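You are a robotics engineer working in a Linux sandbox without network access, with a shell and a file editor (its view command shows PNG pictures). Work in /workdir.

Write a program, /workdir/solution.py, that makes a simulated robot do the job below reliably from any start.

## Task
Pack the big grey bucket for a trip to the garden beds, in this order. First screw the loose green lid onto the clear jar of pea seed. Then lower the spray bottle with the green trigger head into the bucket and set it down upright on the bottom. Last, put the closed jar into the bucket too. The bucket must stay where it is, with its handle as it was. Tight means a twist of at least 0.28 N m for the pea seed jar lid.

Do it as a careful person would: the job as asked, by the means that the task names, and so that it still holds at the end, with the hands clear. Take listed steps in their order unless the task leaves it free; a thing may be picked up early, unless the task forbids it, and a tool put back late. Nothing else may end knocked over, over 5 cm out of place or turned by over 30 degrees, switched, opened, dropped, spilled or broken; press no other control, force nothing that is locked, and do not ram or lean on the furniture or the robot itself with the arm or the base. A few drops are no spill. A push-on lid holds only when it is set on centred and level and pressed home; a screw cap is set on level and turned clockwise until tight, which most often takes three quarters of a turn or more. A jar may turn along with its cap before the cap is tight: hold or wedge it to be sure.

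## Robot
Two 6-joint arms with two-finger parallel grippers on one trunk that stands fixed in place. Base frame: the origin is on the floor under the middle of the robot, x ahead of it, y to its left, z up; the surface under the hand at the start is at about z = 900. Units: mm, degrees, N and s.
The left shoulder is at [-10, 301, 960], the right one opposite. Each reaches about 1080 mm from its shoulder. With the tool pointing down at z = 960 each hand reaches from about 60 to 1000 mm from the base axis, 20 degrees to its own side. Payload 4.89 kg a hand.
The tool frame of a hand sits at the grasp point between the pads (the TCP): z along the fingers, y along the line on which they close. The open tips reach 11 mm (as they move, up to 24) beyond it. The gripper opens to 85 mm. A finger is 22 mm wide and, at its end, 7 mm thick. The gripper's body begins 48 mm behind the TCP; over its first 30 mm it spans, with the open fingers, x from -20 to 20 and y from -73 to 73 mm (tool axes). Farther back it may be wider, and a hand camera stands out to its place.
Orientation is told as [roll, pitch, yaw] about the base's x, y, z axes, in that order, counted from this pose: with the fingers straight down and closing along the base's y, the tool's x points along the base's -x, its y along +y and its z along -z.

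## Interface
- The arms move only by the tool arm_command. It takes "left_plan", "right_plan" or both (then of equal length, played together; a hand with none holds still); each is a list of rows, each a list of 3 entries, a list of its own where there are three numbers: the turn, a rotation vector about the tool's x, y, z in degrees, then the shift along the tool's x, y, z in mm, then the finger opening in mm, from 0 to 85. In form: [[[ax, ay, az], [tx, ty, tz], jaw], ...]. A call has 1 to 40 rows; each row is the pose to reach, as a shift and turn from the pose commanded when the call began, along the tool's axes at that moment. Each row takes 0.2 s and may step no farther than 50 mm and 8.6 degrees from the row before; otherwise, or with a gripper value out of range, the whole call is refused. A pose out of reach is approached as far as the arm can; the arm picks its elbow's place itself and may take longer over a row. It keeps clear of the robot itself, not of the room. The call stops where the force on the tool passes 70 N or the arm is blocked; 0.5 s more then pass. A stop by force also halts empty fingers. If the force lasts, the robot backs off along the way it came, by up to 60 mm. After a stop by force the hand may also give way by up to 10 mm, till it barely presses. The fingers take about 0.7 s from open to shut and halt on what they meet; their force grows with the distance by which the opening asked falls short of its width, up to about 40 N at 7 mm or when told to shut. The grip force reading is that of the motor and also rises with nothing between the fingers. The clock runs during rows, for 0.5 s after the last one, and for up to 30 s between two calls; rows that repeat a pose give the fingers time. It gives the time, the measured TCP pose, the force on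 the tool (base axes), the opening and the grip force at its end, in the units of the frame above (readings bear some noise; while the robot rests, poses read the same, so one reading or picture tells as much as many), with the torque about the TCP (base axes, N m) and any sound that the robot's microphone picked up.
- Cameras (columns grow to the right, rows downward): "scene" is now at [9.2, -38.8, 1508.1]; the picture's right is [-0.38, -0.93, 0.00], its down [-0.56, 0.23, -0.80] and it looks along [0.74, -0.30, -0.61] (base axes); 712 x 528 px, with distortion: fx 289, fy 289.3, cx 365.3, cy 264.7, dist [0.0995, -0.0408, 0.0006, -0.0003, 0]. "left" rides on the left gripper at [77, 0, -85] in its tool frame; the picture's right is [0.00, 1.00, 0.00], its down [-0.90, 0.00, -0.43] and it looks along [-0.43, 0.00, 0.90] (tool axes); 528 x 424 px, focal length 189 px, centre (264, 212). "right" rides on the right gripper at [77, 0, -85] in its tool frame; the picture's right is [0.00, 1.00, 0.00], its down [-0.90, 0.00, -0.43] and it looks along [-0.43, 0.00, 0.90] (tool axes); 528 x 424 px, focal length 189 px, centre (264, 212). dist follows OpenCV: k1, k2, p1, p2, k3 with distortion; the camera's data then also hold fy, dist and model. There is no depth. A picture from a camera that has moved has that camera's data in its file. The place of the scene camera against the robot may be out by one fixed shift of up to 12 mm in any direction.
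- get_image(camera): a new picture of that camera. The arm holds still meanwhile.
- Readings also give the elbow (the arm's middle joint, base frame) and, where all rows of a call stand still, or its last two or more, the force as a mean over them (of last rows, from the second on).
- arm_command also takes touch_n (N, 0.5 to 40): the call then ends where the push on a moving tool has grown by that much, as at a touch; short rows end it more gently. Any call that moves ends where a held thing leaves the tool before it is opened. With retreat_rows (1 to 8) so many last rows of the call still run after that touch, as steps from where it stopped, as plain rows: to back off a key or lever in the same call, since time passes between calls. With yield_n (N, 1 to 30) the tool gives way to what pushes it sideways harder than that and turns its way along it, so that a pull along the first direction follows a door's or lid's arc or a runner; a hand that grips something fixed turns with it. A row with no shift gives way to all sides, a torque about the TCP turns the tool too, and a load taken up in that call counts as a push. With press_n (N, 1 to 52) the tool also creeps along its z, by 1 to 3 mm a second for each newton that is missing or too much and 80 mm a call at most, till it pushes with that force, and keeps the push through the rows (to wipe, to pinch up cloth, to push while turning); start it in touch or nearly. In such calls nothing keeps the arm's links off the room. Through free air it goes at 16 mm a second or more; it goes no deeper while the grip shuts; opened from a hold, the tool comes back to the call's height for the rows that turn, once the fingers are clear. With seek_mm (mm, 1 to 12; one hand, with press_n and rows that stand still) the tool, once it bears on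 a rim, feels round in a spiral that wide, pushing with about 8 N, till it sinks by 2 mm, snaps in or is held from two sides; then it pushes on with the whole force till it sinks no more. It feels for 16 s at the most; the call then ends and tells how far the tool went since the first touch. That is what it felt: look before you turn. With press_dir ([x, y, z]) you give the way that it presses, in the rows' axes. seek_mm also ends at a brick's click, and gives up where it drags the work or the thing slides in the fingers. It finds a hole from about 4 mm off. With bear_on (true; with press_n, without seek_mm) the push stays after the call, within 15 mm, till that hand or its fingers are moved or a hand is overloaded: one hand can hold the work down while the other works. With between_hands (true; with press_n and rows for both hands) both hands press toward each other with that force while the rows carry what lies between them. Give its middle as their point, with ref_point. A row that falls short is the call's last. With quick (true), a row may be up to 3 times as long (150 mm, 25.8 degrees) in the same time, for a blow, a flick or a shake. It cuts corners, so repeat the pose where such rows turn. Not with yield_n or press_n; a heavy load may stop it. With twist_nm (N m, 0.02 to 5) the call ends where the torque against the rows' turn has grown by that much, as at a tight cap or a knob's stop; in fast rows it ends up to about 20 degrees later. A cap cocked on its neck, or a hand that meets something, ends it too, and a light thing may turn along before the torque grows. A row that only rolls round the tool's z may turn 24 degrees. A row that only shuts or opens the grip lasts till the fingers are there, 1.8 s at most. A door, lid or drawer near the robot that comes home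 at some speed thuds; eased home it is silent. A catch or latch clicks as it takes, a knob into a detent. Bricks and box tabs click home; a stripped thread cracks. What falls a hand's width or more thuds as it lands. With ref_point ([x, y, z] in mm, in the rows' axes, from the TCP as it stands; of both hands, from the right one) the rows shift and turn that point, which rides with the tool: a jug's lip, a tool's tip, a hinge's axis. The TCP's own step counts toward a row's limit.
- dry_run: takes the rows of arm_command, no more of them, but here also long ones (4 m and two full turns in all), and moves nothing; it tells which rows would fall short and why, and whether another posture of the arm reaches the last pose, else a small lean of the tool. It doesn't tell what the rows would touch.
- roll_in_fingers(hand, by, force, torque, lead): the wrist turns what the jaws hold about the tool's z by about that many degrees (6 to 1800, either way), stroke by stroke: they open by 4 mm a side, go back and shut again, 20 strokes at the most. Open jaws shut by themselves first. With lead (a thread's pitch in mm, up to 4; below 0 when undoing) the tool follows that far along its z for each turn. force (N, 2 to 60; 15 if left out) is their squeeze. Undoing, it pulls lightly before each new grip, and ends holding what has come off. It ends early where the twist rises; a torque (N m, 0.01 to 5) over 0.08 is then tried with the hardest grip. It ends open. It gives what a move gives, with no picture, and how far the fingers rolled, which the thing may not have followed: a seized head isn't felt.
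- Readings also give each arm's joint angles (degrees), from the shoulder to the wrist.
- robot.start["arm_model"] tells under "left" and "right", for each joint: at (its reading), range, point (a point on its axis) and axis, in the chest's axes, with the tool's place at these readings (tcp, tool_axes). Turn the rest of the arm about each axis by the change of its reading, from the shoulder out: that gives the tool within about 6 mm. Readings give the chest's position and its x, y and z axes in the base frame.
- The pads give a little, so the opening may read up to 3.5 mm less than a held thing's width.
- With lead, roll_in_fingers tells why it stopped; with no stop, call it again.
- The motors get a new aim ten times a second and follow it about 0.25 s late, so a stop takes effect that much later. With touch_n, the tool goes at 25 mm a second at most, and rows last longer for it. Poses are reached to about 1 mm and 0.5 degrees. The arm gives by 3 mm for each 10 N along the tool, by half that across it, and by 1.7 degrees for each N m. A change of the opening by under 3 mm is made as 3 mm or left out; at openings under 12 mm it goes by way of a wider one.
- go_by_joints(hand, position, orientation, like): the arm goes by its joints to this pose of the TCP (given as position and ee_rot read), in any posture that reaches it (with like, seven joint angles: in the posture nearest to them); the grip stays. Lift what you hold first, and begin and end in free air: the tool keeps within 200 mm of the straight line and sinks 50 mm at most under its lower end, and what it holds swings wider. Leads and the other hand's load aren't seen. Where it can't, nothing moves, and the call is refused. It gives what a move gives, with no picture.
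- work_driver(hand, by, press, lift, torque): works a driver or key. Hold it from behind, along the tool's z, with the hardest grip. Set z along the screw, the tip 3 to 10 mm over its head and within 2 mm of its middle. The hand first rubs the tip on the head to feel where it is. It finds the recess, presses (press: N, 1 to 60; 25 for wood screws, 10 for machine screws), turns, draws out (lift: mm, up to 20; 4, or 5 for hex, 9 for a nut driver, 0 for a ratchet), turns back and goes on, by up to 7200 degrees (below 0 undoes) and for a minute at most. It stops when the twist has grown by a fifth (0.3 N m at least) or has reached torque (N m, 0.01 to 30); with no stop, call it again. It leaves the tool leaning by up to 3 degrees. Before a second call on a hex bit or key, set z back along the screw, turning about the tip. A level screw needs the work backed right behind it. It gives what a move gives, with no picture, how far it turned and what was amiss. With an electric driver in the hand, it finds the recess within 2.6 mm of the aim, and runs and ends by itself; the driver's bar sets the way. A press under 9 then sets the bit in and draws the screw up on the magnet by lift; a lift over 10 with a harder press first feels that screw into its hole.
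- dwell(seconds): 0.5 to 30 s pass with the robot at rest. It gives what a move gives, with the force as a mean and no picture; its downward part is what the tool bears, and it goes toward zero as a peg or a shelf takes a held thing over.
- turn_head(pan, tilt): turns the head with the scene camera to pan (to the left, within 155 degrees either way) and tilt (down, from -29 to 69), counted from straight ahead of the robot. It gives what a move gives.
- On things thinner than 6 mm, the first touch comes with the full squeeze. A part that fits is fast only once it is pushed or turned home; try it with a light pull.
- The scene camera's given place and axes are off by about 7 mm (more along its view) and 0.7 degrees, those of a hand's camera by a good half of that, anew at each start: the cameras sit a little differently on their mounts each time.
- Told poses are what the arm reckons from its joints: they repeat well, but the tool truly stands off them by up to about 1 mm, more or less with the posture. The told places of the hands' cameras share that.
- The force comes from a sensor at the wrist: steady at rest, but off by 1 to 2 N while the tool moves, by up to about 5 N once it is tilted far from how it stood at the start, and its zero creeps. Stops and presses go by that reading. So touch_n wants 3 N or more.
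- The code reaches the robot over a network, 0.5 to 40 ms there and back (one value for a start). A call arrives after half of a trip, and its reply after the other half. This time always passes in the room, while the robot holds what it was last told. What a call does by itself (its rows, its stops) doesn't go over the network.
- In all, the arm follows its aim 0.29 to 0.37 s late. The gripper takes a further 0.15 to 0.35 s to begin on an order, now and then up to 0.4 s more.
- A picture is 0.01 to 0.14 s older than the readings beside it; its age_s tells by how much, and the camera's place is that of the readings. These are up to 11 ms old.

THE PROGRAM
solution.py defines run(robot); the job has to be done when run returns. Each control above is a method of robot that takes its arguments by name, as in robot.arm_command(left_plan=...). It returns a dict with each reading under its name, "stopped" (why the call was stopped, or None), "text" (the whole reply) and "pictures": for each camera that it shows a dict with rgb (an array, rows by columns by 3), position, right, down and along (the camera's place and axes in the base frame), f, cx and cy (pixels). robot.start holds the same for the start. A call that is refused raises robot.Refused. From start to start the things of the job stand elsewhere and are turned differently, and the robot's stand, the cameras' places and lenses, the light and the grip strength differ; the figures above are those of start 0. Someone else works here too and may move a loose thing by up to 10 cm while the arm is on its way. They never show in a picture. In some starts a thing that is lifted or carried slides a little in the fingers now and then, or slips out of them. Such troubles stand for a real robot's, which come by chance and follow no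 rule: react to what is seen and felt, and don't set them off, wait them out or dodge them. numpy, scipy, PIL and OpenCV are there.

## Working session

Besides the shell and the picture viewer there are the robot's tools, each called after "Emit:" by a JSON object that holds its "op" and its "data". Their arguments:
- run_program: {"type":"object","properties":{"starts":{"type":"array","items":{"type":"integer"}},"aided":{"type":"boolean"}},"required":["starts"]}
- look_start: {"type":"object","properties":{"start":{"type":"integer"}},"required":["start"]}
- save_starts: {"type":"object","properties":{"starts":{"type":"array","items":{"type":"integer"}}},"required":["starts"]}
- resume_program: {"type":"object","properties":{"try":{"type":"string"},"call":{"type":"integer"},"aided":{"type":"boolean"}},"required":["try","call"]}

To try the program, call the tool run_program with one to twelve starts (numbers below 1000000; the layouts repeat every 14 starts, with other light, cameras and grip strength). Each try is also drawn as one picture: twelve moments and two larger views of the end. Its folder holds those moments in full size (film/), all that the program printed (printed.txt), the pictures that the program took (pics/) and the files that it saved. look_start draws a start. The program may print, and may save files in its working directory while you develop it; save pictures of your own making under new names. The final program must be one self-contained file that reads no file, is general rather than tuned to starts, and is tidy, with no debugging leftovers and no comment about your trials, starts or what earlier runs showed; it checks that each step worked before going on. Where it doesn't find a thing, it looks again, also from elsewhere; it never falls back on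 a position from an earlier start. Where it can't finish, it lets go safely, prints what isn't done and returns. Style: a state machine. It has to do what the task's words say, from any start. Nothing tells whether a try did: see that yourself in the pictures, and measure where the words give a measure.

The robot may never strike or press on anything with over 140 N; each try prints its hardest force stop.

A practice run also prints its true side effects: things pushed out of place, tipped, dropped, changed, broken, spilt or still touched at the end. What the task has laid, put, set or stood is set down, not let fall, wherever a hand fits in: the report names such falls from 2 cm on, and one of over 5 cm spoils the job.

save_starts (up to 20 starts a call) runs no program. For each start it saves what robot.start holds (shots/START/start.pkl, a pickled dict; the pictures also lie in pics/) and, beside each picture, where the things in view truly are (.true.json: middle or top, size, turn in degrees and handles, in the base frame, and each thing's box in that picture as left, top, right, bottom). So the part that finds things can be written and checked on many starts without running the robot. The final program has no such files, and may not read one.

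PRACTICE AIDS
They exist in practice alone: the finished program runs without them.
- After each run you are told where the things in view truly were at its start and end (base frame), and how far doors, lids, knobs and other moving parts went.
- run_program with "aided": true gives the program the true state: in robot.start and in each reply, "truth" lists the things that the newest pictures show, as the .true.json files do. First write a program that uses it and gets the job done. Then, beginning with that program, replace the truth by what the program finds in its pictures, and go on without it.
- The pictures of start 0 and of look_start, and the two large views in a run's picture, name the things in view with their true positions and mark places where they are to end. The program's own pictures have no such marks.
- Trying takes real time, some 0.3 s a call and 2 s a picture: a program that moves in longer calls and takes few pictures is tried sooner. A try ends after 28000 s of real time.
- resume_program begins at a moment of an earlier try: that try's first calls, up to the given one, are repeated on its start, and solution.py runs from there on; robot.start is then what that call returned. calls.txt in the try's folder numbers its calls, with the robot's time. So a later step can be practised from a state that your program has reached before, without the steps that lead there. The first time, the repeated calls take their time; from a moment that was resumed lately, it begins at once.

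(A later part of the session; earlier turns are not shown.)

```bash
cd /workdir; sed -n 1,300p src/f_job.py
```

```text
# ---------------------------------------------------------------------------------------------
# The job
# ---------------------------------------------------------------------------------------------
LID_SEATED = TABLE + 94.5                                # the height of the lid's lower edge as the thread begins
SNUG_TWIST, TIGHT_TWIST = 0.15, 0.38                     # N m; the latter has a margin over the 0.28 that is asked
SPARE_SPOTS = {"lid": lattice([570, 500], [300, 380, 220], [TABLE]),              # in front of the left shoulder
               "jar": lattice([500, 450, 560], [-30, 50, -110, -190], [TABLE]),   # in reach of both hands
               "bottle": lattice([540, 480], [-300, -220, -370], [TABLE])}        # in front of the right shoulder
MOST_VISITS = 12                                         # to any one state


def turned_about(place, heading, most):
    """A standing place at a heading, and at others that are farther and farther from it."""
    return [standing(*place.p, heading + by) for by in sorted(range(-most, most + 1, 20), key=abs)]


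class Job:
    """The state machine. Each state is a method that returns the next."""

    def __init__(self, robot):
        self.robot, self.readings, self.things = robot, dict(robot.start), {}
        self.left, self.right = (Hand(robot, side, self.readings, self.things) for side in ("left", "right"))
        self.scene = Camera(robot.start["pictures"]["scene"])
        self.calibrated, self.homes = set(), {}          # homes: where each thing was picked up
        self.bucket_from_head = None
        self.capped = self.closed = False                # whether the lid sits on the jar, and whether it is tight
        self.turned = self.free_torque = 0.0             # the lid's turn since it was seated; the zero of its twist

    def other(self, hand):
        return self.left if hand is self.right else self.right

    # ----- finding the things -----
    def find(self, name, view, unturned=False):
        """Looks for a thing near its last place, or all over the table if it has none."""
        known = self.things.get(name)
        bounds, floor = region(known and known.p), TABLE + (BUCKET_FLOOR if self.packed(name) else 0.0)
        finder = {"bucket": find_bucket, "bottle": find_bottle, "lid": find_lid,
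                  "jar": find_closed_jar if self.capped else find_open_jar}[name]
        if name in ("lid", "jar") and "bottle" in self.things and not known:
            view = view.without(HEAD_SHAPE, self.things["bottle"])
        keeps_heading = known and (name != "bottle" or unturned or self.packed(name))
        sighting = finder(view, bounds, floor, known.heading) if keeps_heading else finder(view, bounds, floor)
        may_lie = name == "bottle" and name in self.homes and not self.packed(name)
        if may_lie and not (sighting and sighting.support > 0.65):
            return find_fallen_bottle(view) or sighting
        return sighting

    def packed(self, name):
        return (name != "bucket" and {name, "bucket"} <= self.things.keys()
                and apart(self.things[name].p, self.things["bucket"].p) < BUCKET_FOOT_RADIUS)

    def head_view(self):
        return View(self.robot.get_image(camera="scene")["pictures"]["scene"], self.scene)

    def overviews(self):
        """Pictures of the table, first from the head and then from the raised hands."""
        for pan, tilt in ((-10, 38), (-30, 42), (15, 45)):
            self.robot.turn_head(pan=pan, tilt=tilt)
            yield self.head_view()
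        for hand, ys in ((self.left, (330, 100)), (self.right, (-450, -200, 0))):
            for y in ys:
                hand.travel(*(aim((x, y, 1330.0), 0.0, 15.0) for x in (680, 620, 560, 500)))
                view = hand.look()
                if y == ys[-1]:
                    hand.park()
                yield view
        if "bucket" in self.things:
            self.right.travel(*self.lookouts(self.right, 0.0))
            yield self.right.look()

    def lookouts(self, hand, aside):
        """Aims from which a hand's camera sees down into the bucket."""
        middle = self.things["bucket"].p
        bearing = hand.arm.bearing(middle)
        eye = middle + (BUCKET_HEIGHT + 150.0) * UP + aside * toward(bearing + 90.0)
        return [camera_at(eye, bearing + turned, lean, bearing)
                for turned, lean in ((0, 0), (60, 15), (-60, 15), (130, 20), (-130, 20), (130, 35), (-130, 35))]

    def vantages(self, hand, name, turned, farther):
        if self.packed(name):
            return self.lookouts(hand, turned)
        place = self.things[name]
        height, leans, distance = {"lid": (8, (0, 15), 200), "jar": (95, (0, 15), 200),
                                   "bottle": (HEAD_MIDDLE, (20, 35), 190) if place.tilt < 45.0 else (90, (0, 15), 250),
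                                   "bucket": (BUCKET_HEIGHT, (30, 45), 310)}[name]
        target, heading = place.carry(height * UP), hand.arm.bearing(place.p) + turned
        return [vantage(target, heading + aside, lean, distance + farther + more)
                for more in (0, 70, 170) for aside in (0, 25, -25) for lean in leans]

    def locate(self, hand, name, turned=0.0, farther=0.0):
        """Measures a thing from close by with a hand's camera, following it if it was moved."""
        for aside in (0.0, 30.0, -30.0, 0.0):
            expected = self.things[name]
            hand.travel(*self.vantages(hand, name, turned + aside, farther))
            sighting = self.find(name, hand.look())
            if sighting:
                self.things[name] = sighting.place
                if apart(sighting.place.p, expected.p) < 60.0:
                    return sighting
        del self.things[name]
        self.miss(name)

    def miss(self, *names):
        """Reports things as not seen. A lid that left the hand may have come down on the jar, or fallen off it."""
        if {"jar", "lid"} & set(names) and "lid" in self.homes and "bottle" not in self.homes:
            self.capped, self.closed = not self.capped, False
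        raise Trouble("not to be seen: " + ", ".join(names))

    def locate_from_side(self, hand, name):
        """Measures a thing while looking across its heading, as nearly as the arm easily can."""
        place = self.things[name]
        across = wrap(2.0 * (place.heading + 90.0 - hand.arm.bearing(place.p))) / 2.0
        return self.locate(hand, name, np.clip(across, -55.0, 55.0))

    def confirm(self, name, view):
        """Has a last look at a thing that a hand is about to touch, and gives its place."""
        sighting, expected = self.find(name, view, unturned=True), self.things[name]
        if not sighting:
            raise Trouble(f"the {name} is not in front of the hand")
        self.things[name] = sighting.place
        if apart(sighting.place.p, expected.p) > 12.0 or abs(wrap(sighting.place.heading - expected.heading)) > 10.0:
            raise Trouble(f"the {name} is not where it was")
        return sighting.place

    def check_bucket(self):
        """Makes sure that the head does not see the bucket elsewhere than when it was measured."""
        before, now = self.bucket_from_head, self.find("bucket", self.head_view())
        if before and now and apart(now.place.p, before.place.p) > 15.0:
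            raise Trouble("the bucket is not where it was")

    def calibrate_camera(self, hand):
        """Sees the standing jar from several sides and distances to learn how the hand's camera sits."""
        place = calibrate(hand.camera, [self.locate(hand, "jar", turned, farther)
                                        for turned, farther in ((0, 60), (100, -40), (0, -40), (-100, 20))])
        if not place:
            raise Trouble("the jar did not keep its place")
        self.things["jar"] = place
        self.calibrated.add(hand)

    # ----- handling -----
    def choose_grip(self, hand, load, places):
        """Of places that are all the same for a round thing, adopts the first with room to grip it. Tells that room."""
        self.things[load.name] = max(places, key=lambda place: hand.room_to_take(load, place))
        return hand.room_to_take(load, self.things[load.name])

    def face_jar(self, hand):
        """Chooses how a hand is to come down on the jar, and tells whether it can."""
        jar = self.things["jar"]
        return jar.tilt < 45.0 and self.choose_grip(hand, JAR, turned_about(jar, hand.arm.bearing(jar.p), 100)) > 12.0

    def take(self, hand, load):
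        """Grips a standing thing and lifts it clear of the table."""
        name = load.name
        hand.travel(short_of(self.things[name].then(load.grip), STAND_OFF))
        hand.set_fingers(load.approach)
        tool = self.confirm(name, hand.look()).then(load.grip)
        hand.move(short_of(tool, 0.7 * STAND_OFF), short_of(tool, 0.0), step=5.0, touch_n=8.0)
        hand.set_fingers(0.0)
        NOTE("grip", hand.gap, hand.reading("wrist_force"), hand.reading("wrist_torque"))
        if abs(hand.gap - load.width) > 4.0:
            raise Trouble(f"the fingers missed the {name}")
        hand.load, self.homes[name] = load, self.things[name]
        hand.go([raised(hand.aim, 25.0)], 8.0)
        if self.check_load(hand) > 10.0:
            raise Trouble(f"the {name} slid in the fingers as it was lifted")

    @staticmethod
    def holds(hand):
        return hand.load.name is not None and abs(hand.gap - hand.load.width) < 6.0

    def check_load(self, hand, view=None):
        """Makes sure that a hand still has its load and notes how it sits in the fingers.

        Tells how far the load slid: infinitely far if it cannot be made out.
        """
        load, view = hand.load, view or hand.look()
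        if not self.holds(hand):
            raise Trouble(f"the {load.name} slipped out of the fingers")
        if load.shape is None:
            return 0.0
        sighting = find_in_hand(view, hand.tool, load.grip, load.shape,
                                BETWEEN_PADS_AND_TIPPING if load.name == "lid" else BETWEEN_PADS)
        NOTE("in hand", load.name, hand, sighting)
        if not sighting:
            return math.inf
        hand.load = load.by(sighting.place)
        return np.linalg.norm(sighting.place.p - load.grip.p)

    def set_down(self, hand, path):
        """Lowers the load along a path until the surface at its end bears it, lets go and withdraws."""
        name, floor = hand.load.name, path[-1]
        hand.move(*(step for step in path if step[2] > floor[2] + 35.0), raised(floor, 30.0), step=5.0, touch_n=10.0)
        self.check_load(hand)
        touched = hand.follow([floor, raised(floor, -15.0)], step=2.0, touch_n=4.0)
        NOTE("touch", touched, hand.aim, hand.reading("wrist_force"))
        if not touched:
            raise Trouble(f"the {name} did not come to stand")
        self.things[name] = place_of(np.r_[hand.aim[:2], floor[2:5], hand.aim[5]])
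        hand.set_fingers(hand.load.release)
        under_head = name == "bottle" and hand.load.shape is None
        hand.load = NO_LOAD
        if under_head:
            hand.go([short_of(hand.tool, STAND_OFF)], 12.0)
        hand.withdraw()

    def put(self, hand, *spots):
        """Carries the load to the first of some aims on the table that it can get to, and leaves it there."""
        hand.travel(*(raised(spot, STAND_OFF) for spot in spots))
        spot = min(spots, key=lambda s: apart(s, hand.aim) + abs(wrap(s[5] - hand.aim[5])))
        self.check_load(hand)
        self.set_down(hand, [spot])

    def put_aside(self, hand, tilt, headings, next_load=None):
        """Puts the load down, tilted from upright, in a spare spot that also has room for the next grip on it."""
        def cramp(spot):
            later = hand.room_to_take(next_load, place_of(spot)) if next_load else ROOMY
            return -min(later, hand.room([raised(spot, 10.0), raised(spot, STAND_OFF)]).min())

        name, spheres = hand.load.name, BODIES[hand.load.name].balls
        lowest = np.min(place_of(aim(np.zeros(3), 0.0, tilt)).carry(spheres[:, :3])[:, 2] - spheres[:, 3])
        spots = [aim(p - lowest * UP, heading, tilt) for p in SPARE_SPOTS[name] for heading in headings]
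        self.put(hand, *sorted(spots, key=cramp)[:10])

    def stow(self, hand, plan):
        """Carries the load over the rim, planning anew if it slides, and stands it in the bucket."""
        legs = hand.legs_to(plan.path[0])
        while legs:
            hand.go(legs.pop(0))
            slide = self.check_load(hand)
            if slide > 5.0:
                plan = plan_lowering(hand.arm, hand.load, self.things, plan.path[0][5])
                NOTE("replan", plan.room, plan.path[0])
                if plan.room < TIGHT or math.isinf(slide):
                    raise Trouble(f"the {hand.load.name} has slid too far in the fingers")
                legs = hand.legs_to(plan.path[0])
        name = hand.load.name
        self.check_bucket()
        self.set_down(hand, plan.path)
        hand.set_fingers(85.0)
        sighting = self.find(name, hand.look()) or self.locate(hand, name)
        self.things[name] = sighting.place
        if not self.packed(name):
            raise Trouble(f"the {name} does not stand in the bucket")

    def free(self, hand):
        """Puts back what a hand holds and takes the hand out of the way."""
        if self.holds(hand) and not (hand.load.name == "lid" and self.capped):
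            hand.withdraw()
            self.put(hand, aim_of(self.homes[hand.load.name]))
        elif hand.opening < 85.0:
            hand.set_fingers(hand.load.release)
        hand.load = NO_LOAD
        hand.withdraw()
        higher = [raised(hand.aim, by) for by in (200.0, 150.0, 100.0, 50.0, 0.0)]
        if hand.aim[2] < TABLE + BUCKET_HEIGHT and hand.room(higher).max() > TIGHT:
            hand.travel(*higher)
        hand.set_fingers(85.0)
        hand.park()

    def lay_lid(self, tilt):
        """Takes the lid with leaning fingers and puts it down in a clear spot, tilted from lying level."""
        hand, lid, load = self.left, self.things["lid"], LID.by(corner_grip(45.0))
        places = turned_about(lid, 0.0, 180)
        if lid.tilt > 45.0:
            places = [lid, on_side(lid.carry(LID_HEIGHT * UP), 0.0, lid.heading + 180.0)]
        if self.choose_grip(hand, load, places) < TIGHT:
            raise Trouble("there is no room to take the lid")
        self.take(hand, load)
        self.put_aside(hand, tilt, range(90, 271, 15))

    def twist(self):
        """The torque with which the lid resists a clockwise turn, in N m."""
        hand = self.left
        lever = (hand.tool.p - hand.aim[:3]) / 1000.0
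        return (hand.reading("wrist_torque") + np.cross(lever, hand.reading("wrist_force")))[2] - self.free_torque

    def stroke(self):
        """The headings between which the left hand can turn the lid clockwise without meeting anything."""
        hand = self.left
        above = aim(at_height(self.things["jar"].p, LID_SEATED), hand.aim[5])
        wrist = hand.arm.solve(place_of(above).then(hand.load.grip), False)[0][6]
        headings = above[5] - wrist + np.arange(165.0, -166.0, -5.0)
        tools = place_of(aim(above[:3], headings[:, None])).then(hand.load.grip)
        clear = hand.arm.room(tools, other_than(self.things, "jar", "lid"), hand.gap)[:, 0] > 12.0
        runs = [list(run) for free, run in itertools.groupby(range(len(clear)), clear.__getitem__) if free]
        longest = max(runs, key=len, default=[])
        if len(longest) < 6:
            raise Trouble("there is no room to turn the lid")
        return headings[longest[0]], headings[longest[-1]]

    def regrip_lid(self, back):
        """Lets go of the seated lid and grips it afresh, squarely and so far anticlockwise."""
        hand, lid = self.left, self.left.aim
        hand.set_fingers(LID.release)
        hand.load = LID
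        hand.go([lid, lid + (0, 0, 0, 0, 0, back)])
        hand.set_fingers(0.0)
```

```bash
cd /workdir; sed -n 300,571p src/f_job.py
```

```text
    def pull_lid(self):
        """Tries the gripped lid with a light pull. If the thread does not hold it, it comes off the jar."""
        hand = self.left
        self.capped = bool(hand.follow([raised(hand.aim, 30.0)], step=2.0, touch_n=8.0)) and self.holds(hand)
        hand.trail = []

    # ----- states -----
    def survey(self):
        self.left.park()
        self.right.park()
        missing = [name for name in ("bucket", "bottle", "jar", "lid")[:3 if self.capped else 4]
                   if name not in self.things]
        for view in self.overviews() if missing else ():
            for name in list(missing):
                sighting = self.find(name, view)
                if sighting:
                    self.things[name] = sighting.place
                    missing.remove(name)
            if not missing:
                break
        if missing:
            self.miss(*missing)
        return self.measure

    def measure(self):
        hand = self.right
        self.bucket_from_head = self.find("bucket", self.head_view())
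        if hand not in self.calibrated:
            self.calibrate_camera(hand)
        elif not self.packed("jar"):
            self.locate(hand, "jar")
        self.locate(hand, "bucket")
        if not self.packed("bottle"):
            self.locate(hand, "bottle")
        if not self.closed:
            hand.park()
            if self.left not in self.calibrated:
                self.calibrate_camera(self.left)
            if not self.face_jar(self.left):
                return self.shift_jar
            return self.hold_jar if self.capped else self.take_lid
        if not self.packed("bottle"):
            return self.pack_bottle
        return self.inspect if self.packed("jar") else self.pack_jar

    def shift_jar(self):
        """Leaning fingers stand the jar in a spare spot. A fallen jar that leaves no room for that is laid there."""
        jar = self.things["jar"]
        fallen = jar.tilt > 45.0
        if fallen:
            grips = [(45, 0, 0)] + [(lean, camera, heading) for heading in (0, 20, -20)
                                    for lean, camera in ((90, 0), (90, 180), (65, 0), (115, 180))]
        else:
            grips = [(45, 180, heading) for heading in range(0, 360, 20)]
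        ways = [(hand, GLASS.by(glass_grip(*grip)), grip[0]) for grip in grips for hand in (self.right, self.left)]
        hand, load, lean = max(ways, key=lambda way: min(way[0].room_to_take(way[1], jar), ROOMY / 2))
        self.other(hand).park()
        jar = (self.locate_from_side if fallen else self.locate)(hand, "jar").place
        if (jar.tilt > 45.0) != fallen or hand.room_to_take(load, jar) < TIGHT:
            raise Trouble("the jar cannot be taken as it is")
        self.take(hand, load)
        tilt, next_load = (0.0, JAR) if lean == 45 else (-90.0, GLASS)
        self.put_aside(hand, tilt, jar.heading + np.array([0, 20, -20, 40, -40, 60, -60]), next_load)
        self.free(hand)
        return self.measure

    def take_lid(self):
        hand = self.left
        sighting = self.locate(hand, "lid")
        lid, jar = sighting.place, self.things["jar"]
        if lid.tilt < 45.0 and is_hollow(sighting):
            return self.turn_lid_over
        hands_meet = apart(lid.p, jar.p) < 110.0 or lid.p[1] < jar.p[1]
        if hands_meet or lid.tilt > 45.0 or self.choose_grip(hand, LID, turned_about(lid, 0.0, 80)) < 10.0:
            return self.shift_lid
        self.take(hand, LID)
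        return self.hold_jar

    def turn_lid_over(self):
        self.lay_lid(-124.0)                             # on its edge and past its balance, it settles top up
        return self.take_lid

    def shift_lid(self):
        self.lay_lid(0.0)
        return self.take_lid

    def hold_jar(self):
        hand, others = self.right, other_than(self.things, "jar", "lid")

        def approach(heading):
            return np.array([aim(at_height(self.things["jar"].p - back * toward(heading), TABLE + up),
                                 heading + 180.0, LEVEL_LEAN, heading) for back, up in ((100, 150), (70, 59), (0, 59))])

        def room(heading):
            path = raised(between(approach(heading), (3, 3)), 10.0)
            return min(room_along(hand.arm, path, NO_LOAD, others, 85.0, True).min(), 35.0)

        heading = max((30, 40, 20, 50, 10, 60, 0, 70, 80), key=room)
        NOTE("hold", heading, room(heading))
        if room(heading) < TIGHT:
            raise Trouble("there is no room to hold the jar")
        if not hand.flipped:
            hand.change_posture(WRIST_TURNED, True)
        hand.travel(approach(heading)[0])
        self.confirm("jar", hand.look())
        hand.move(approach(heading)[1], step=20.0)
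        hand.move(approach(heading)[2], step=5.0, touch_n=6.0)
        hand.set_fingers(0.0)
        if abs(hand.gap - 2.0 * JAR_RADIUS) > 4.0:
            raise Trouble("the fingers missed the jar")
        return self.reach_lid if self.capped else self.seat_lid

    def seat_lid(self):
        hand = self.left
        self.check_load(hand)
        heading = self.stroke()[0]
        hand.travel(aim(at_height(self.things["jar"].p, LID_SEATED + 55.0), heading))
        view = hand.look()
        self.check_load(hand, view)
        seat = aim(at_height(self.confirm("jar", view).p, LID_SEATED), heading)
        hand.move(raised(seat, 22.0), step=10.0)
        self.check_load(hand)
        hand.move(raised(seat, 18.0), step=10.0)
        self.free_torque += self.twist()
        touched = hand.follow([raised(seat, -10.0)], step=2.0, touch_n=4.0)
        NOTE("seat", touched, hand.aim, hand.reading("wrist_force"))
        if touched and hand.aim[2] > LID_SEATED + 4.0:
            hand.keep_still(press_n=8.0, press_dir=(-UP @ hand.tool.R).tolist(), seek_mm=5.0)
            NOTE("seek", hand.aim, hand.reading("wrist_force"))
        if not (touched and self.holds(hand)) or hand.aim[2] > LID_SEATED + 4.0:
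            raise Trouble("the lid did not go over the jar's neck")
        self.capped, self.turned = True, 0.0
        del self.things["lid"]
        if np.linalg.norm(hand.load.grip.p - LID.grip.p) > 3.0:
            self.regrip_lid(0.0)
        return self.screw_lid

    def reach_lid(self):
        hand = self.left
        hand.load = LID
        heading = self.stroke()[0]
        hand.travel(aim(at_height(self.things["jar"].p, LID_SEATED + STAND_OFF), heading))
        seat = aim(at_height(self.confirm("jar", hand.look()).p, LID_SEATED - 2.0), heading)
        hand.set_fingers(LID.approach)
        hand.move(raised(seat, 30.0), seat, step=5.0, touch_n=6.0)
        self.free_torque += self.twist()
        hand.set_fingers(0.0)
        self.pull_lid()
        if not self.capped:
            raise Trouble("the lid lay loose on the jar")
        return self.screw_lid

    def screw_lid(self):
        hand = self.left
        first, last = self.stroke()
        used, snug = 0.0, False
        for _ in range(60):
            if not self.holds(hand):
                raise Trouble("the fingers lost the lid")
            if self.twist() > TIGHT_TWIST or self.turned > 900.0:
                break
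            if used > first - last - 10.0:
                self.regrip_lid(used)
                used = 0.0
            before, tool = hand.aim, hand.tool
            axis = -UP @ tool.R
            if snug:
                angles, options = [2.0, 4.0, 4.0, 4.0], {}
            else:
                angles = np.arange(5.0, min(first - last - used, 91.0), 5.0)
                options = {"press_n": 6.0, "press_dir": axis.tolist(), "twist_nm": SNUG_TWIST}
            stopped = hand.command(np.outer(angles, axis), np.zeros((len(angles), 3)),
                                   ref_point=tool.local(before[:3]).tolist(), **options)
            step = wrap(before[5] - hand.aim[5])
            self.turned, used, snug = self.turned + step, used + step, bool(stopped) or abs(self.twist()) > SNUG_TWIST
            hand.trail = []
            NOTE("twist", self.turned, self.twist(), hand.aim[2], snug, self.right.reading("wrist_torque")[2])
        self.closed = self.twist() > TIGHT_TWIST and self.turned > 180.0
        if self.closed:
            return self.leave_jar
        hand.go([hand.aim, hand.aim + (0, 0, 0, 0, 0, used)])
        self.turned -= used
        self.pull_lid()
        raise Trouble("the lid's thread did not take")

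    def leave_jar(self):
        self.free(self.left)
        self.free(self.right)
        return self.measure

    def stand_bottle(self):
        """Takes the fallen bottle by its body, clear of the trigger, and stands it in a spare spot."""
        hand, bottle = self.right, self.things["bottle"]
        loads = [FLANK.by(glass_grip(lean, camera, heading))
                 for heading in (0, 20, -20) for lean, camera in ((80, 180), (70, 0))]
        load = max(loads, key=lambda load: min(hand.room_to_take(load, bottle), ROOMY / 2))
        if hand.room_to_take(load, bottle) < TIGHT:
            raise Trouble("the bottle cannot be taken as it lies")
        self.take(hand, load)
        self.put_aside(hand, 0.0, bottle.heading + np.array(sorted(range(-160, 181, 20), key=abs)), load)
        self.free(hand)
        return self.measure

    def pack_bottle(self):
        hand = self.right
        if self.locate_from_side(hand, "bottle").place.tilt > 45.0:
            return self.stand_bottle
        plan = max((plan_head_grip(hand.arm, self.things, side, camera) for side in (0, 180) for camera in (0, 180)),
                   key=lambda p: p.room)
        NOTE("plan", plan.room, plan.path[0], short_of(plan.load.grip, 0.0))
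        if plan.room < 0.0:
            raise Trouble("there is no way into the bucket for the bottle")
        self.take(hand, plan.load)
        self.stow(hand, plan)
        return self.pack_jar

    def pack_jar(self):
        plans = {hand: plan_lowering(hand.arm, JAR, self.things) for hand in (self.right, self.left)}
        hand = self.right if plans[self.right].room > plans[self.left].room - 2.0 else self.left
        NOTE("plan", hand.side, plans[hand].room, plans[hand].path[0])
        if plans[hand].room < TIGHT:
            raise Trouble("there is no room for the jar beside the bottle")
        self.other(hand).park()
        self.locate(hand, "jar")
        if not self.face_jar(hand):
            return self.shift_jar
        self.take(hand, JAR)
        self.stow(hand, plans[hand])
        return self.inspect

    def inspect(self):
        self.left.park()
        self.locate(self.right, "bottle")
        if not (self.packed("bottle") and self.packed("jar")):
            raise Trouble("bottle and jar do not both stand in the bucket")
        self.right.park()
        print("Done: the lid is tight, and the bottle and the jar stand in the bucket.")
        return None

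    def recover(self):
        self.free(self.left)
        self.free(self.right)
        for name in [name for name in self.things if name != "bucket" and not self.packed(name)]:
            del self.things[name]
        return self.survey

    def give_up(self):
        for hand in (self.left, self.right):
            try:
                self.free(hand)
            except Exception as trouble:
                print(f"give_up: {trouble}")
        steps = {"screwing the lid on": self.closed, "packing the bottle": self.packed("bottle"),
                 "packing the jar": self.packed("jar"), "the last check": False}
        print("Not done: " + ", ".join(step for step, done in steps.items() if not done))
        return None

    def run(self):
        state, visits = self.survey, Counter()
        while state:
            NOTE("state", state.__name__, self)
            visits[state] += 1
            try:
                state = state() if visits[state] <= MOST_VISITS else self.give_up()
            except Exception as trouble:                 # a refused call or a failed fit is a setback like any other
                print(f"{state.__name__}: {trouble}")
                state = self.recover


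def run(robot):
    Job(robot).run()
```

```bash
cd /workdir; cat src/b_vision.py
```

```text
# ---------------------------------------------------------------------------------------------
# Seeing. A shape is a list of convex parts, each given by its corners in the thing's own frame.
# ---------------------------------------------------------------------------------------------
LID_SHAPE = [np.r_[circle(LID_RADIUS, 0.0), circle(LID_RADIUS, LID_HEIGHT - 1.0),
                   circle(LID_RADIUS - 1.0, LID_HEIGHT)]]
CAPPED_SHAPE = [np.r_[LID_SHAPE[0] + (JAR_CLOSED_HEIGHT - LID_HEIGHT) * UP, circle(BAND_RADIUS, BAND_HEIGHT - 1.0)]]
BAND_SHAPE = [circle(BAND_RADIUS, BAND_HEIGHT)]
HEAD_SHAPE = [rounded_box((-33.6, -11.6, 204.6), (44.1, 11.6, BOTTLE_HEIGHT), 3.6),
              rounded_box((-35.2, -9.6, 190.7), (13.9, 9.6, 210.0), 3.6)]
BODY_SHAPE = [np.concatenate([circle(radius, z) for z, radius in BOTTLE_PROFILE])]
BUCKET_SHAPE = [np.r_[circle(BUCKET_FOOT_RADIUS, 2.0, 72), circle(BUCKET_RIM_RADIUS - 8.0, BUCKET_HEIGHT - 20.0, 72)],
                np.r_[circle(BUCKET_RIM_RADIUS, BUCKET_HEIGHT - 8.0, 72), circle(BUCKET_RIM_RADIUS, BUCKET_HEIGHT, 72)]]

TINT = np.array([-0.5, 1.0, -0.5], np.float32)           # weighs red, green and blue to show the faintest green

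# How freely a fit may shift along x, y, z and turn about them.
SLIDING, SLIDING_AND_TURNING = (30, 30, 0, 0, 0, 0), (30, 30, 0, 0, 0, 30)
BETWEEN_PADS, BETWEEN_PADS_AND_TIPPING = (15, 1, 15, 0, 0, 0), (15, 1, 15, 0, 5, 0)

Edges = namedtuple("Edges", "points pixels normals")    # model points and where they were seen
Sighting = namedtuple("Sighting", "place support view edges")


class Camera:
    """What is known of one camera: its white level and how it sits off its told place."""

    def __init__(self, picture):
        self.offset = np.zeros(6)
        self.white = np.ones(3)
        view = View(picture, self)
        pixels = view.project(lattice(range(380, 680, 10), range(-350, 350, 10), [TABLE]))
        wood = view.sample(view.rgb, pixels[view.shows(pixels)])
        level = np.median(wood.mean(1))
        wood = wood[wood.mean(1) > 0.75 * level]
        unclipped = wood[wood.max(1) < 250.0]
        cast = np.median(unclipped / unclipped.mean(1, keepdims=True), 0) if len(unclipped) > 30 else 1.0
        self.white = self.white * cast * level


class View:
    """One picture, with colours counted from the white of the table."""

    def __init__(self, picture, camera):
        self.camera = camera
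        self.told = Place(np.asarray(picture["position"], float),
                          np.column_stack([picture[axis] for axis in ("right", "down", "along")]))
        self.focal = np.array([picture["f"], picture.get("fy", picture["f"])])
        self.centre = np.array([picture["cx"], picture["cy"]]) - 0.5
        self.distortion = np.asarray(picture.get("dist", np.zeros(5)), float)
        self.rgb = (picture["rgb"] / camera.white).astype(np.float32)
        self.smooth = cv2.GaussianBlur(self.rgb, (0, 0), 0.7)
        red, green, blue = cv2.split(self.smooth)
        self.excess = green - np.maximum(red, blue)
        self.green = self.excess / (green + 0.1)

    def eye(self, offset=None):
        offset = self.camera.offset if offset is None else offset
        return Place(self.told.carry(offset[:3]), self.told.R @ turn(offset[3:], 1.0))

    def project(self, points, offset=None):
        local = self.eye(offset).local(points)
        x, y = (local[..., i] / np.maximum(local[..., 2], 1.0) for i in (0, 1))
        k1, k2, p1, p2, k3 = self.distortion
        r2 = np.minimum(x * x + y * y, 2.5)
        gain = 1.0 + r2 * (k1 + r2 * (k2 + r2 * k3))
        bent = np.stack([x * gain + 2 * p1 * x * y + p2 * (r2 + 2 * x * x),
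                         y * gain + 2 * p2 * x * y + p1 * (r2 + 2 * y * y)], -1)
        return bent * self.focal + self.centre

    def on_level(self, pixel, z):
        """The point at height z that a pixel shows, or None."""
        flat = np.reshape((np.asarray(pixel, float) - self.centre) / self.focal, (1, 1, 2))
        eye = self.eye()
        ray = eye.R @ np.append(cv2.undistortPoints(flat, np.eye(3), self.distortion).ravel(), 1.0)
        return eye.p + ray * (z - eye.p[2]) / ray[2] if ray[2] * (z - eye.p[2]) > 0 else None

    def shows(self, pixels):
        rows, columns = self.green.shape
        return np.all((pixels > 2) & (pixels < (columns - 3, rows - 3)), -1)

    @staticmethod
    def sample(image, pixels):
        """Bilinear values of an image at any array of pixel positions."""
        flat = np.clip(pixels.reshape(-1, 2), -1e4, 1e4).astype(np.float32)
        padded = np.resize(flat, (len(flat) // 512 + 1, 512, 2))
        values = cv2.remap(image, padded, None, cv2.INTER_LINEAR, borderMode=cv2.BORDER_REPLICATE)
        return values.reshape((-1,) + image.shape[2:])[:len(flat)].reshape(pixels.shape[:-1] + image.shape[2:])

    def from_above(self, image, bounds, z, step):
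        """A map of what an image shows at height z, with a value every step mm from the lower bounds on."""
        xs, ys = (np.arange(low, high, step) for low, high in bounds.T)
        pixels = self.project(lattice(xs, ys, [z]))
        return (self.sample(image, pixels) * self.shows(pixels)).reshape(len(xs), len(ys))

    def outline(self, shape, place):
        """Points round the silhouette of a shape, with their pixels and outward normals."""
        hulls = []
        for part in shape:
            pixels = self.project(place.carry(part)).astype(np.float32)
            order = cv2.convexHull(pixels, returnPoints=False).ravel()
            hulls.append((part[order], pixels[order]))
        found = []
        for corners, pixels in hulls:
            sides = np.roll(pixels, -1, 0) - pixels
            ends = np.r_[0.0, np.cumsum(np.linalg.norm(sides, axis=1))]
            along = np.linspace(0.0, ends[-1], int(np.clip(ends[-1] / 1.5, 24, 160)), endpoint=False)
            i = np.searchsorted(ends, along, "right") - 1
            share = (along - ends[i]) / np.maximum(ends[i + 1] - ends[i], 1e-9)
            points = corners[i] + share[:, None] * (np.roll(corners, -1, 0)[i] - corners[i])
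            normals = unit(np.c_[sides[i, 1], -sides[i, 0]] + 1e-9)
            seen = self.project(place.carry(points))
            free = [all(other is pixels or cv2.pointPolygonTest(other, tuple(q), False) < 0 for _, other in hulls)
                    for q in seen + 1.5 * normals]
            found.append((points[free], seen[free], normals[free]))
        return Edges(*map(np.concatenate, zip(*found)))

    def green_edges(self, outline, reach):
        """Where, within reach of an outline, green gives way to something else."""
        steps = np.arange(-reach - 2.0, reach + 2.01, 0.25)
        probes = outline.pixels[:, None] + steps[:, None] * outline.normals[:, None]
        green = self.sample(self.green, probes)
        fall = np.minimum(green[:, :-10], 0.25) - np.maximum(green[:, 10:], 0.0)
        rough = np.argmax(fall - 0.003 * np.abs(steps[5:-5]), 1)
        colour = self.sample(self.smooth, probes)
        change = np.linalg.norm(colour[:, 7:-3] - colour[:, 3:-7], axis=2)
        weights = change ** 4 * (np.abs(np.arange(change.shape[1]) - rough[:, None]) <= 7) + 1e-12
        shift = weights @ steps[5:-5] / weights.sum(1)
        good = (fall[np.arange(len(rough)), rough] > 0.055) & self.shows(outline.pixels)
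        pixels = outline.pixels + shift[:, None] * outline.normals
        return Edges(outline.points[good], pixels[good], outline.normals[good])

    def green_lines(self, outline, reach):
        """Where, within reach of an outline, a thin green line runs."""
        steps = np.arange(-reach - 4.0, reach + 4.01, 0.25)
        probes = outline.pixels[:, None] + steps[:, None] * outline.normals[:, None]
        excess = np.maximum(self.sample(self.excess, probes), 0.0)
        ridge = excess[:, 14:-14] - (excess[:, :-28] + excess[:, 28:]) / 2
        height = ridge.max(1)
        weights = np.maximum(ridge - 0.5 * height[:, None], 0.0) + 1e-12
        weights *= np.abs(np.arange(ridge.shape[1]) - ridge.argmax(1)[:, None]) <= 10
        shift = weights @ steps[14:-14] / weights.sum(1)
        good = (height > 0.016) & self.shows(outline.pixels)
        pixels = outline.pixels + shift[:, None] * outline.normals
        return Edges(outline.points[good], pixels[good], outline.normals[good])

    def plain_edges(self, outline, reach):
        """Where, within reach of an outline, a plain grey surface ends."""
        steps = np.arange(-reach - 2.0, reach + 2.01, 0.25)
        colour = self.sample(self.smooth, outline.pixels[:, None] + steps[:, None] * outline.normals[:, None])
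        inner, outer = colour[:, 2:-10], colour[:, 10:-2]
        change = np.linalg.norm(outer - inner, axis=2) * (np.ptp(inner, axis=2) < 0.12)
        change *= np.exp(-0.5 * (steps[6:-6] / reach) ** 2)
        peak = change.argmax(1)
        weights = change ** 4 * (np.abs(np.arange(change.shape[1]) - peak[:, None]) <= 5) + 1e-12
        shift = weights @ steps[6:-6] / weights.sum(1)
        good = (change.max(1) > 0.06) & self.shows(outline.pixels)
        pixels = outline.pixels + shift[:, None] * outline.normals
        return Edges(outline.points[good], pixels[good], outline.normals[good])

    def misfit(self, edges, place, offset=None):
        return np.sum((self.project(place.carry(edges.points), offset) - edges.pixels) * edges.normals, 1)

    def adjust(self, edges, guess, freedom, slack):
        """Shifts and turns a place to fit edges; freedom is the leeway of its x, y, z and three turns."""
        free = np.flatnonzero(freedom)

        def moved(numbers):
            change = np.zeros(6)
            change[free] = numbers * np.take(freedom, free)
            return Place(guess.p + change[:3], turn(change[3:], 1.0) @ guess.R)

        fit = least_squares(lambda v: np.r_[self.misfit(edges, moved(v)), 0.5 * v],
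                            np.zeros(len(free)), loss="cauchy", f_scale=slack, max_nfev=25)
        return moved(fit.x)

    def fit(self, shape, guess, freedom, trace, reaches=(6.0, 4.0, 2.0, 2.0)):
        """Lays a shape over its picture, which trace finds near an outline."""
        place, loose = guess, np.maximum(freedom, (0, 0, 5 if guess.tilt < 45.0 else 0, 0, 0, 0))
        for reach in reaches:
            outline = self.outline(shape, place)
            edges = trace(outline, reach)
            if len(edges.points) < 10:
                return Sighting(guess, 0.0, self, edges)
            place = self.adjust(edges, place, loose, reach / 4.0)
        close = np.abs(self.misfit(edges, place)) < 1.0
        edges = Edges(*(column[close] for column in edges))
        rise = place.p[2] - guess.p[2]
        if not freedom[2]:
            eye = self.eye().p
            if abs(rise) > 8.0 + 0.1 * abs(eye[2] - guess.p[2]):
                return Sighting(guess, 0.0, self, edges)
            place = self.adjust(edges, Place(place.p - rise * UP, place.R), freedom, 4.0)
        return Sighting(place, close.sum() / len(outline.points), self, edges)

    def green_patches(self):
        """The pixels of each solid green patch."""
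        patches = []
        for least in (0.06, 0.13):                       # a sheen takes away much of the green
            mask = cv2.morphologyEx((self.green > least).astype(np.uint8), cv2.MORPH_OPEN, np.ones((3, 3), np.uint8))
            count, labels, stats, _ = cv2.connectedComponentsWithStats(mask)
            patches += [np.argwhere(labels == i)[:, ::-1].astype(float)
                        for i in range(1, count) if stats[i, cv2.CC_STAT_AREA] >= 30]
        return patches

    def silhouette(self, shape, place):
        drawn = np.zeros(self.green.shape, np.uint8)
        for part in shape:
            pixels = np.clip(self.project(place.carry(part)), -2000, 2000)
            cv2.fillConvexPoly(drawn, cv2.convexHull(np.round(pixels * 8).astype(np.int32)), 1, shift=3)
        return drawn

    def overlap(self, patch, shape, place):
        """Intersection over union of a patch and the silhouette of a shape."""
        drawn = self.silhouette(shape, place)
        shared = drawn[patch[:, 1].astype(int), patch[:, 0].astype(int)].sum()
        return shared / (len(patch) + drawn.sum() - shared)

    def without(self, shape, place):
        """This view with the green of a known thing taken out, so that it is not taken for another."""
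        view = copy.copy(self)
        view.green = self.green * (1 - cv2.dilate(self.silhouette(shape, place), np.ones((7, 7), np.uint8)))
        return view


def region(near):
    """The lower and upper x, y to search: the table, or the part of it near a point."""
    if near is None:
        return TABLE_TOP
    return np.clip(near[:2] + np.array([[-NEARBY], [NEARBY]]), *TABLE_TOP)


def within(point, bounds):
    return point is not None and np.all((bounds[0] < point[:2]) & (point[:2] < bounds[1]))


def best_sighting(sightings, least):
    best = max(sightings, key=lambda s: s.support, default=None)
    return best if best and best.support >= least else None


def on_side(point, height, heading):
    """The place of a round thing that lies with its top toward a heading, from a point so high up on its axis."""
    return place_of(aim(point - height * toward(heading), heading, -90.0))


def sight_discs(view, bounds, floor, heading, shape, radius):
    """Sightings of the green disc of a thing of some radius, which may stand or lie on its side."""
    height, sightings = (shape[0][:, 2].min() + shape[0][:, 2].max()) / 2.0, []
    for patch in view.green_patches():
        upright, fallen = (view.on_level(patch.mean(0), floor + z) for z in (height, radius))
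        if within(upright, bounds):
            guess = standing(*upright[:2], floor, heading)
            overlap = view.overlap(patch, shape, guess)
            if overlap > 0.5:
                sightings.append(view.fit(shape, guess, SLIDING, view.green_edges))
            guess = max((on_side(fallen, height, heading + by) for by in range(-75, 91, 15)),
                        key=lambda place: view.overlap(patch, shape, place))
            if view.overlap(patch, shape, guess) > max(0.6, overlap + 0.05):
                sightings.append(view.fit(shape, guess, SLIDING_AND_TURNING, view.green_edges))
    return sightings


def find_lid(view, bounds, floor, heading=0.0):
    """The lid, lying level or standing on its edge."""
    return best_sighting(sight_discs(view, bounds, floor, heading, LID_SHAPE, LID_RADIUS), 0.6)


def is_hollow(lid):
    """Whether a sighting of the level lid shows its inside, which is shaded near the wall."""
    def greens(radii):
        rings = np.array([circle(radius, LID_HEIGHT) for radius in radii])
        return lid.view.sample(lid.view.smooth, lid.view.project(lid.place.carry(rings)))[..., 1]

    return np.median(greens(range(21, 25)).min(0)) < 0.88 * np.median(greens(range(4, 10)))


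def find_bottle(view, bounds, floor, heading=None):
    """The upright spray bottle, known by its head. Its x axis points to the nozzle, whose side may be known."""
    sightings = []
    for patch in view.green_patches():
        middle = view.on_level(patch.mean(0), floor + HEAD_MIDDLE)
        if not within(middle, bounds):
            continue
        guesses = [standing(*(middle - 2.0 * toward(h))[:2], floor, h) for h in range(0, 360, 10)]
        overlaps = [view.overlap(patch, HEAD_SHAPE, guess) for guess in guesses]
        if max(overlaps) > 0.45:
            first = int(np.argmax(overlaps))
            ways = [view.fit(HEAD_SHAPE, guess, SLIDING_AND_TURNING, view.green_edges)
                    for guess in (guesses[first], guesses[first - 18])
                    if heading is None or abs(wrap(guess.heading - heading)) < 91.0]
            sightings.append(max(ways, key=lambda s: s.support + nozzle_evidence(view, s.place)))
    return best_sighting(sightings, 0.5)


def nozzle_evidence(view, bottle):
    """How plain and white the picture is where the nozzle should be."""
    colours = view.sample(view.rgb, view.project(bottle.carry(lattice([49, 52, 55], [-4, 0, 4], [212, 217, 222]))))
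    return float(np.median(np.minimum(colours.min(1), 1.0)))


def find_fallen_bottle(view):
    """The bottle on its side, known by the faint tint of its body in line with its head. Its roll is not made out."""
    step, z = 3.0, TABLE + BOTTLE_RADIUS
    tint = cv2.GaussianBlur(view.rgb @ TINT, (0, 0), 1.2)
    tinted = copy.copy(view)
    tinted.green = 8.0 * np.minimum(tint, 0.06 - tint).clip(-0.005, 0.02) * (np.ptp(view.smooth, axis=2) < 0.15)
    faint, green = (view.from_above(image, TABLE_TOP, z, step) for image in (tinted.green, view.green.clip(0.0, 0.2)))
    offsets, matches = step * np.dstack(np.mgrid[-75:76, -75:76]), []
    for heading in range(0, 360, 5):
        along, aside = (offsets @ toward(heading + by)[:2] for by in (0, 90))
        off = np.maximum(np.abs(aside) - np.interp(along, *zip(*BOTTLE_PROFILE)), np.abs(along - 78.0) - 78.0)
        body, around, head = (mask / mask.sum() for mask in (off < -2.0, np.abs(off - 9.0) < 7.0,
                                                             np.hypot(along - HEAD_MIDDLE, aside) < 15.0))
        score = sum(cv2.filter2D(plan, -1, pattern, borderType=cv2.BORDER_CONSTANT)
                    for plan, pattern in ((faint, body - around), (green, 0.12 * head)))
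        matches.append((score.max(), heading, np.unravel_index(score.argmax(), score.shape)))
    score, heading, peak = max(matches)
    guess = on_side(at_height(TABLE_TOP[0] + step * np.array(peak), z), 0.0, heading)
    sighting = tinted.fit(BODY_SHAPE, guess, SLIDING_AND_TURNING, tinted.green_edges, (8, 6, 4, 2, 2))
    return best_sighting([sighting], 0.25) if score > 0.09 else None


def find_open_jar(view, bounds, floor, heading=0.0):
    """The open jar, known by the green band round its neck."""
    step = 1.5
    plan = view.from_above(view.green, bounds, floor + BAND_HEIGHT, step).clip(0.0, 0.2)
    plan = cv2.morphologyEx(plan, cv2.MORPH_TOPHAT, cv2.getStructuringElement(cv2.MORPH_ELLIPSE, (13, 13)))
    radius = np.hypot(*np.mgrid[-26:27, -26:27]) * step
    band, beside = np.abs(radius - BAND_RADIUS) < 1.6, (np.abs(radius - 34.0) < 2.5) | (np.abs(radius - 19.5) < 2.5)
    score = cv2.filter2D(plan, -1, (band / band.sum() - beside / beside.sum()).astype(np.float32))
    peaks = np.argwhere((score > 0.012) & (score == cv2.dilate(score, np.ones((31, 31), np.uint8))))
    guesses = [standing(*(bounds[0] + step * peak), floor, heading) for peak in peaks]
    return best_sighting([view.fit(BAND_SHAPE, guess, SLIDING, view.green_lines, (3, 2, 2)) for guess in guesses], 0.5)


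def find_closed_jar(view, bounds, floor, heading=0.0):
    """The jar, upright or fallen, known by the lid on it. Near its last place a cocked or shiny lid will do."""
    sightings = []
    for sighting in sight_discs(view, bounds, floor, heading, CAPPED_SHAPE, JAR_RADIUS):
        place, height = sighting.place, (BAND_HEIGHT - 1.0 + JAR_CLOSED_HEIGHT) / 2.0
        if place.tilt < 45.0:
            sightings.append(sighting)
        else:
            ways = place, on_side(place.carry(height * UP), height, place.heading + 180.0)
            evidence = [glass_evidence(view, way) for way in ways]
            if max(evidence) > 0.02:
                sightings.append(sighting._replace(place=ways[np.argmax(evidence)]))
    return best_sighting(sightings, 0.6 if bounds is TABLE_TOP else 0.35)


def glass_evidence(view, jar):
    """How green the picture is where the jar's tinted glass, its peas and its cream label should be."""
    pixels = view.project(jar.carry(lattice([0], range(-24, 25, 6), range(6, 67, 6))))
    return float(np.mean(view.sample(view.smooth, pixels) @ TINT * view.shows(pixels)))


def bucket_scores(view, centres, blur):
    """For each centre, how much the picture has a bucket's edges there and plain grey between them."""
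    smooth = cv2.GaussianBlur(view.rgb, (0, 0), blur)
    slopes = np.dstack([cv2.Sobel(smooth.mean(2), -1, *order, scale=blur / 3.0) for order in ((1, 0), (0, 1))])
    rough = cv2.blur(np.abs(view.smooth - cv2.GaussianBlur(view.smooth, (0, 0), 2.0)).mean(2), (5, 5))
    plain = (np.ptp(smooth, axis=2) < 0.12) & (rough < 0.02) & (smooth.mean(2) < 0.92)

    def radius(height):
        return BUCKET_FOOT_RADIUS + BUCKET_FLARE * height

    def wall(bearings, heights, radii):
        return centres[:, None] + np.stack(np.broadcast_arrays(
            radii * np.cos(bearings), radii * np.sin(bearings), heights), -1)

    to_eye = view.eye().p - centres
    facing = np.arctan2(to_eye[:, 1:2], to_eye[:, :1])
    grazing = np.arccos(np.minimum(radius(to_eye[:, 2:]) / np.hypot(to_eye[:, :1], to_eye[:, 1:2]), 1.0))
    heights, full = np.linspace(10.0, 230.0, 9), np.linspace(-math.pi, math.pi, 41)
    curves = [wall(facing + full, BUCKET_HEIGHT, BUCKET_RIM_RADIUS),
              wall(facing + grazing * np.linspace(-1.0, 1.0, 9), 2.0, BUCKET_FOOT_RADIUS),
              wall(facing + grazing, heights, radius(heights)), wall(facing - grazing, heights, radius(heights))]
    responses = []
    for curve in curves:
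        pixels = view.project(curve)
        middles, along = (pixels[:, 1:] + pixels[:, :-1]) / 2, unit(np.diff(pixels, axis=1) + 1e-6)
        slope = view.sample(slopes, middles)
        across = np.abs(slope[..., 0] * along[..., 1] - slope[..., 1] * along[..., 0])
        responses.append(np.clip(across - 2.0 * np.abs(np.sum(slope * along, -1)), -0.05, 0.15) * view.shows(middles))
    inside = view.project(np.concatenate([wall(facing + full[::4], z, 0.75 * radius(z)) for z in (30, 140, 250)], 1))
    filled = (view.sample(plain.astype(np.float32), inside) * view.shows(inside)).mean(1)
    return np.concatenate(responses, 1).mean(1) / 0.15 + 0.5 * filled


def find_bucket(view, bounds, floor, heading=0.0):
    """The upright bucket, known by its outline."""
    step = 10.0 if bounds is TABLE_TOP else 5.0
    centres = lattice(*(np.arange(low, high, step) for low, high in bounds.T), [floor])
    centre = centres[np.argmax(bucket_scores(view, centres, 2.0))]
    centres = centre + lattice(*[np.arange(-12.0, 13.0, 2.0)] * 2, [0.0])
    scores = bucket_scores(view, centres, 1.2)
    if scores.max() < 0.65:
        return None
    guess = standing(*centres[np.argmax(scores)], heading)
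    return best_sighting([view.fit(BUCKET_SHAPE, guess, SLIDING, view.plain_edges, (4.0, 3.0, 2.0))], 0.45)


def find_in_hand(view, tool, grip, shape, freedom):
    """The grip on a held shape as the hand's camera sees it; the thing may have slid between the pads."""
    view = copy.copy(view)
    view.told = tool.inverse().then(view.told)
    held = grip.inverse()
    shape, down = [held.carry(part) for part in shape], -UP @ tool.R * (1, 0, 1)
    kept = view.fit(shape, standing(0, 0, 0), freedom, view.green_edges, (3, 2, 2))
    slid = max((view.fit(shape, standing(*down * by), freedom, view.green_edges, (10, 6, 3, 2, 2))
                for by in (0, 12, 24, 36)), key=lambda s: s.support)
    best = slid if slid.support > kept.support + 0.1 else kept
    return best_sighting([best._replace(place=best.place.then(held).inverse())], 0.35)


def calibrate(camera, sightings):
    """Finds how a hand's camera sits from sightings of one thing. Gives its place, or None if it did not keep it."""
    spread = np.array([3.0, 3.0, 3.0, 0.35, 0.35, 0.35])

    def misfits(numbers):
        offset, place = numbers[:6], standing(*numbers[6:], sightings[-1].place.p[2])
        return np.concatenate([offset / spread] + [
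            s.view.misfit(s.edges, place, offset) * 12.0 / math.sqrt(len(s.edges.points)) for s in sightings])

    camera.offset = least_squares(misfits, np.r_[camera.offset, sightings[-1].place.p[:2]]).x[:6]
    places = [s.view.adjust(s.edges, s.place, SLIDING, 4.0) for s in sightings]
    if max(apart(place.p, places[-1].p) for place in places) > 2.5:
        camera.offset = np.zeros(6)
        return None
    return places[-1]
```

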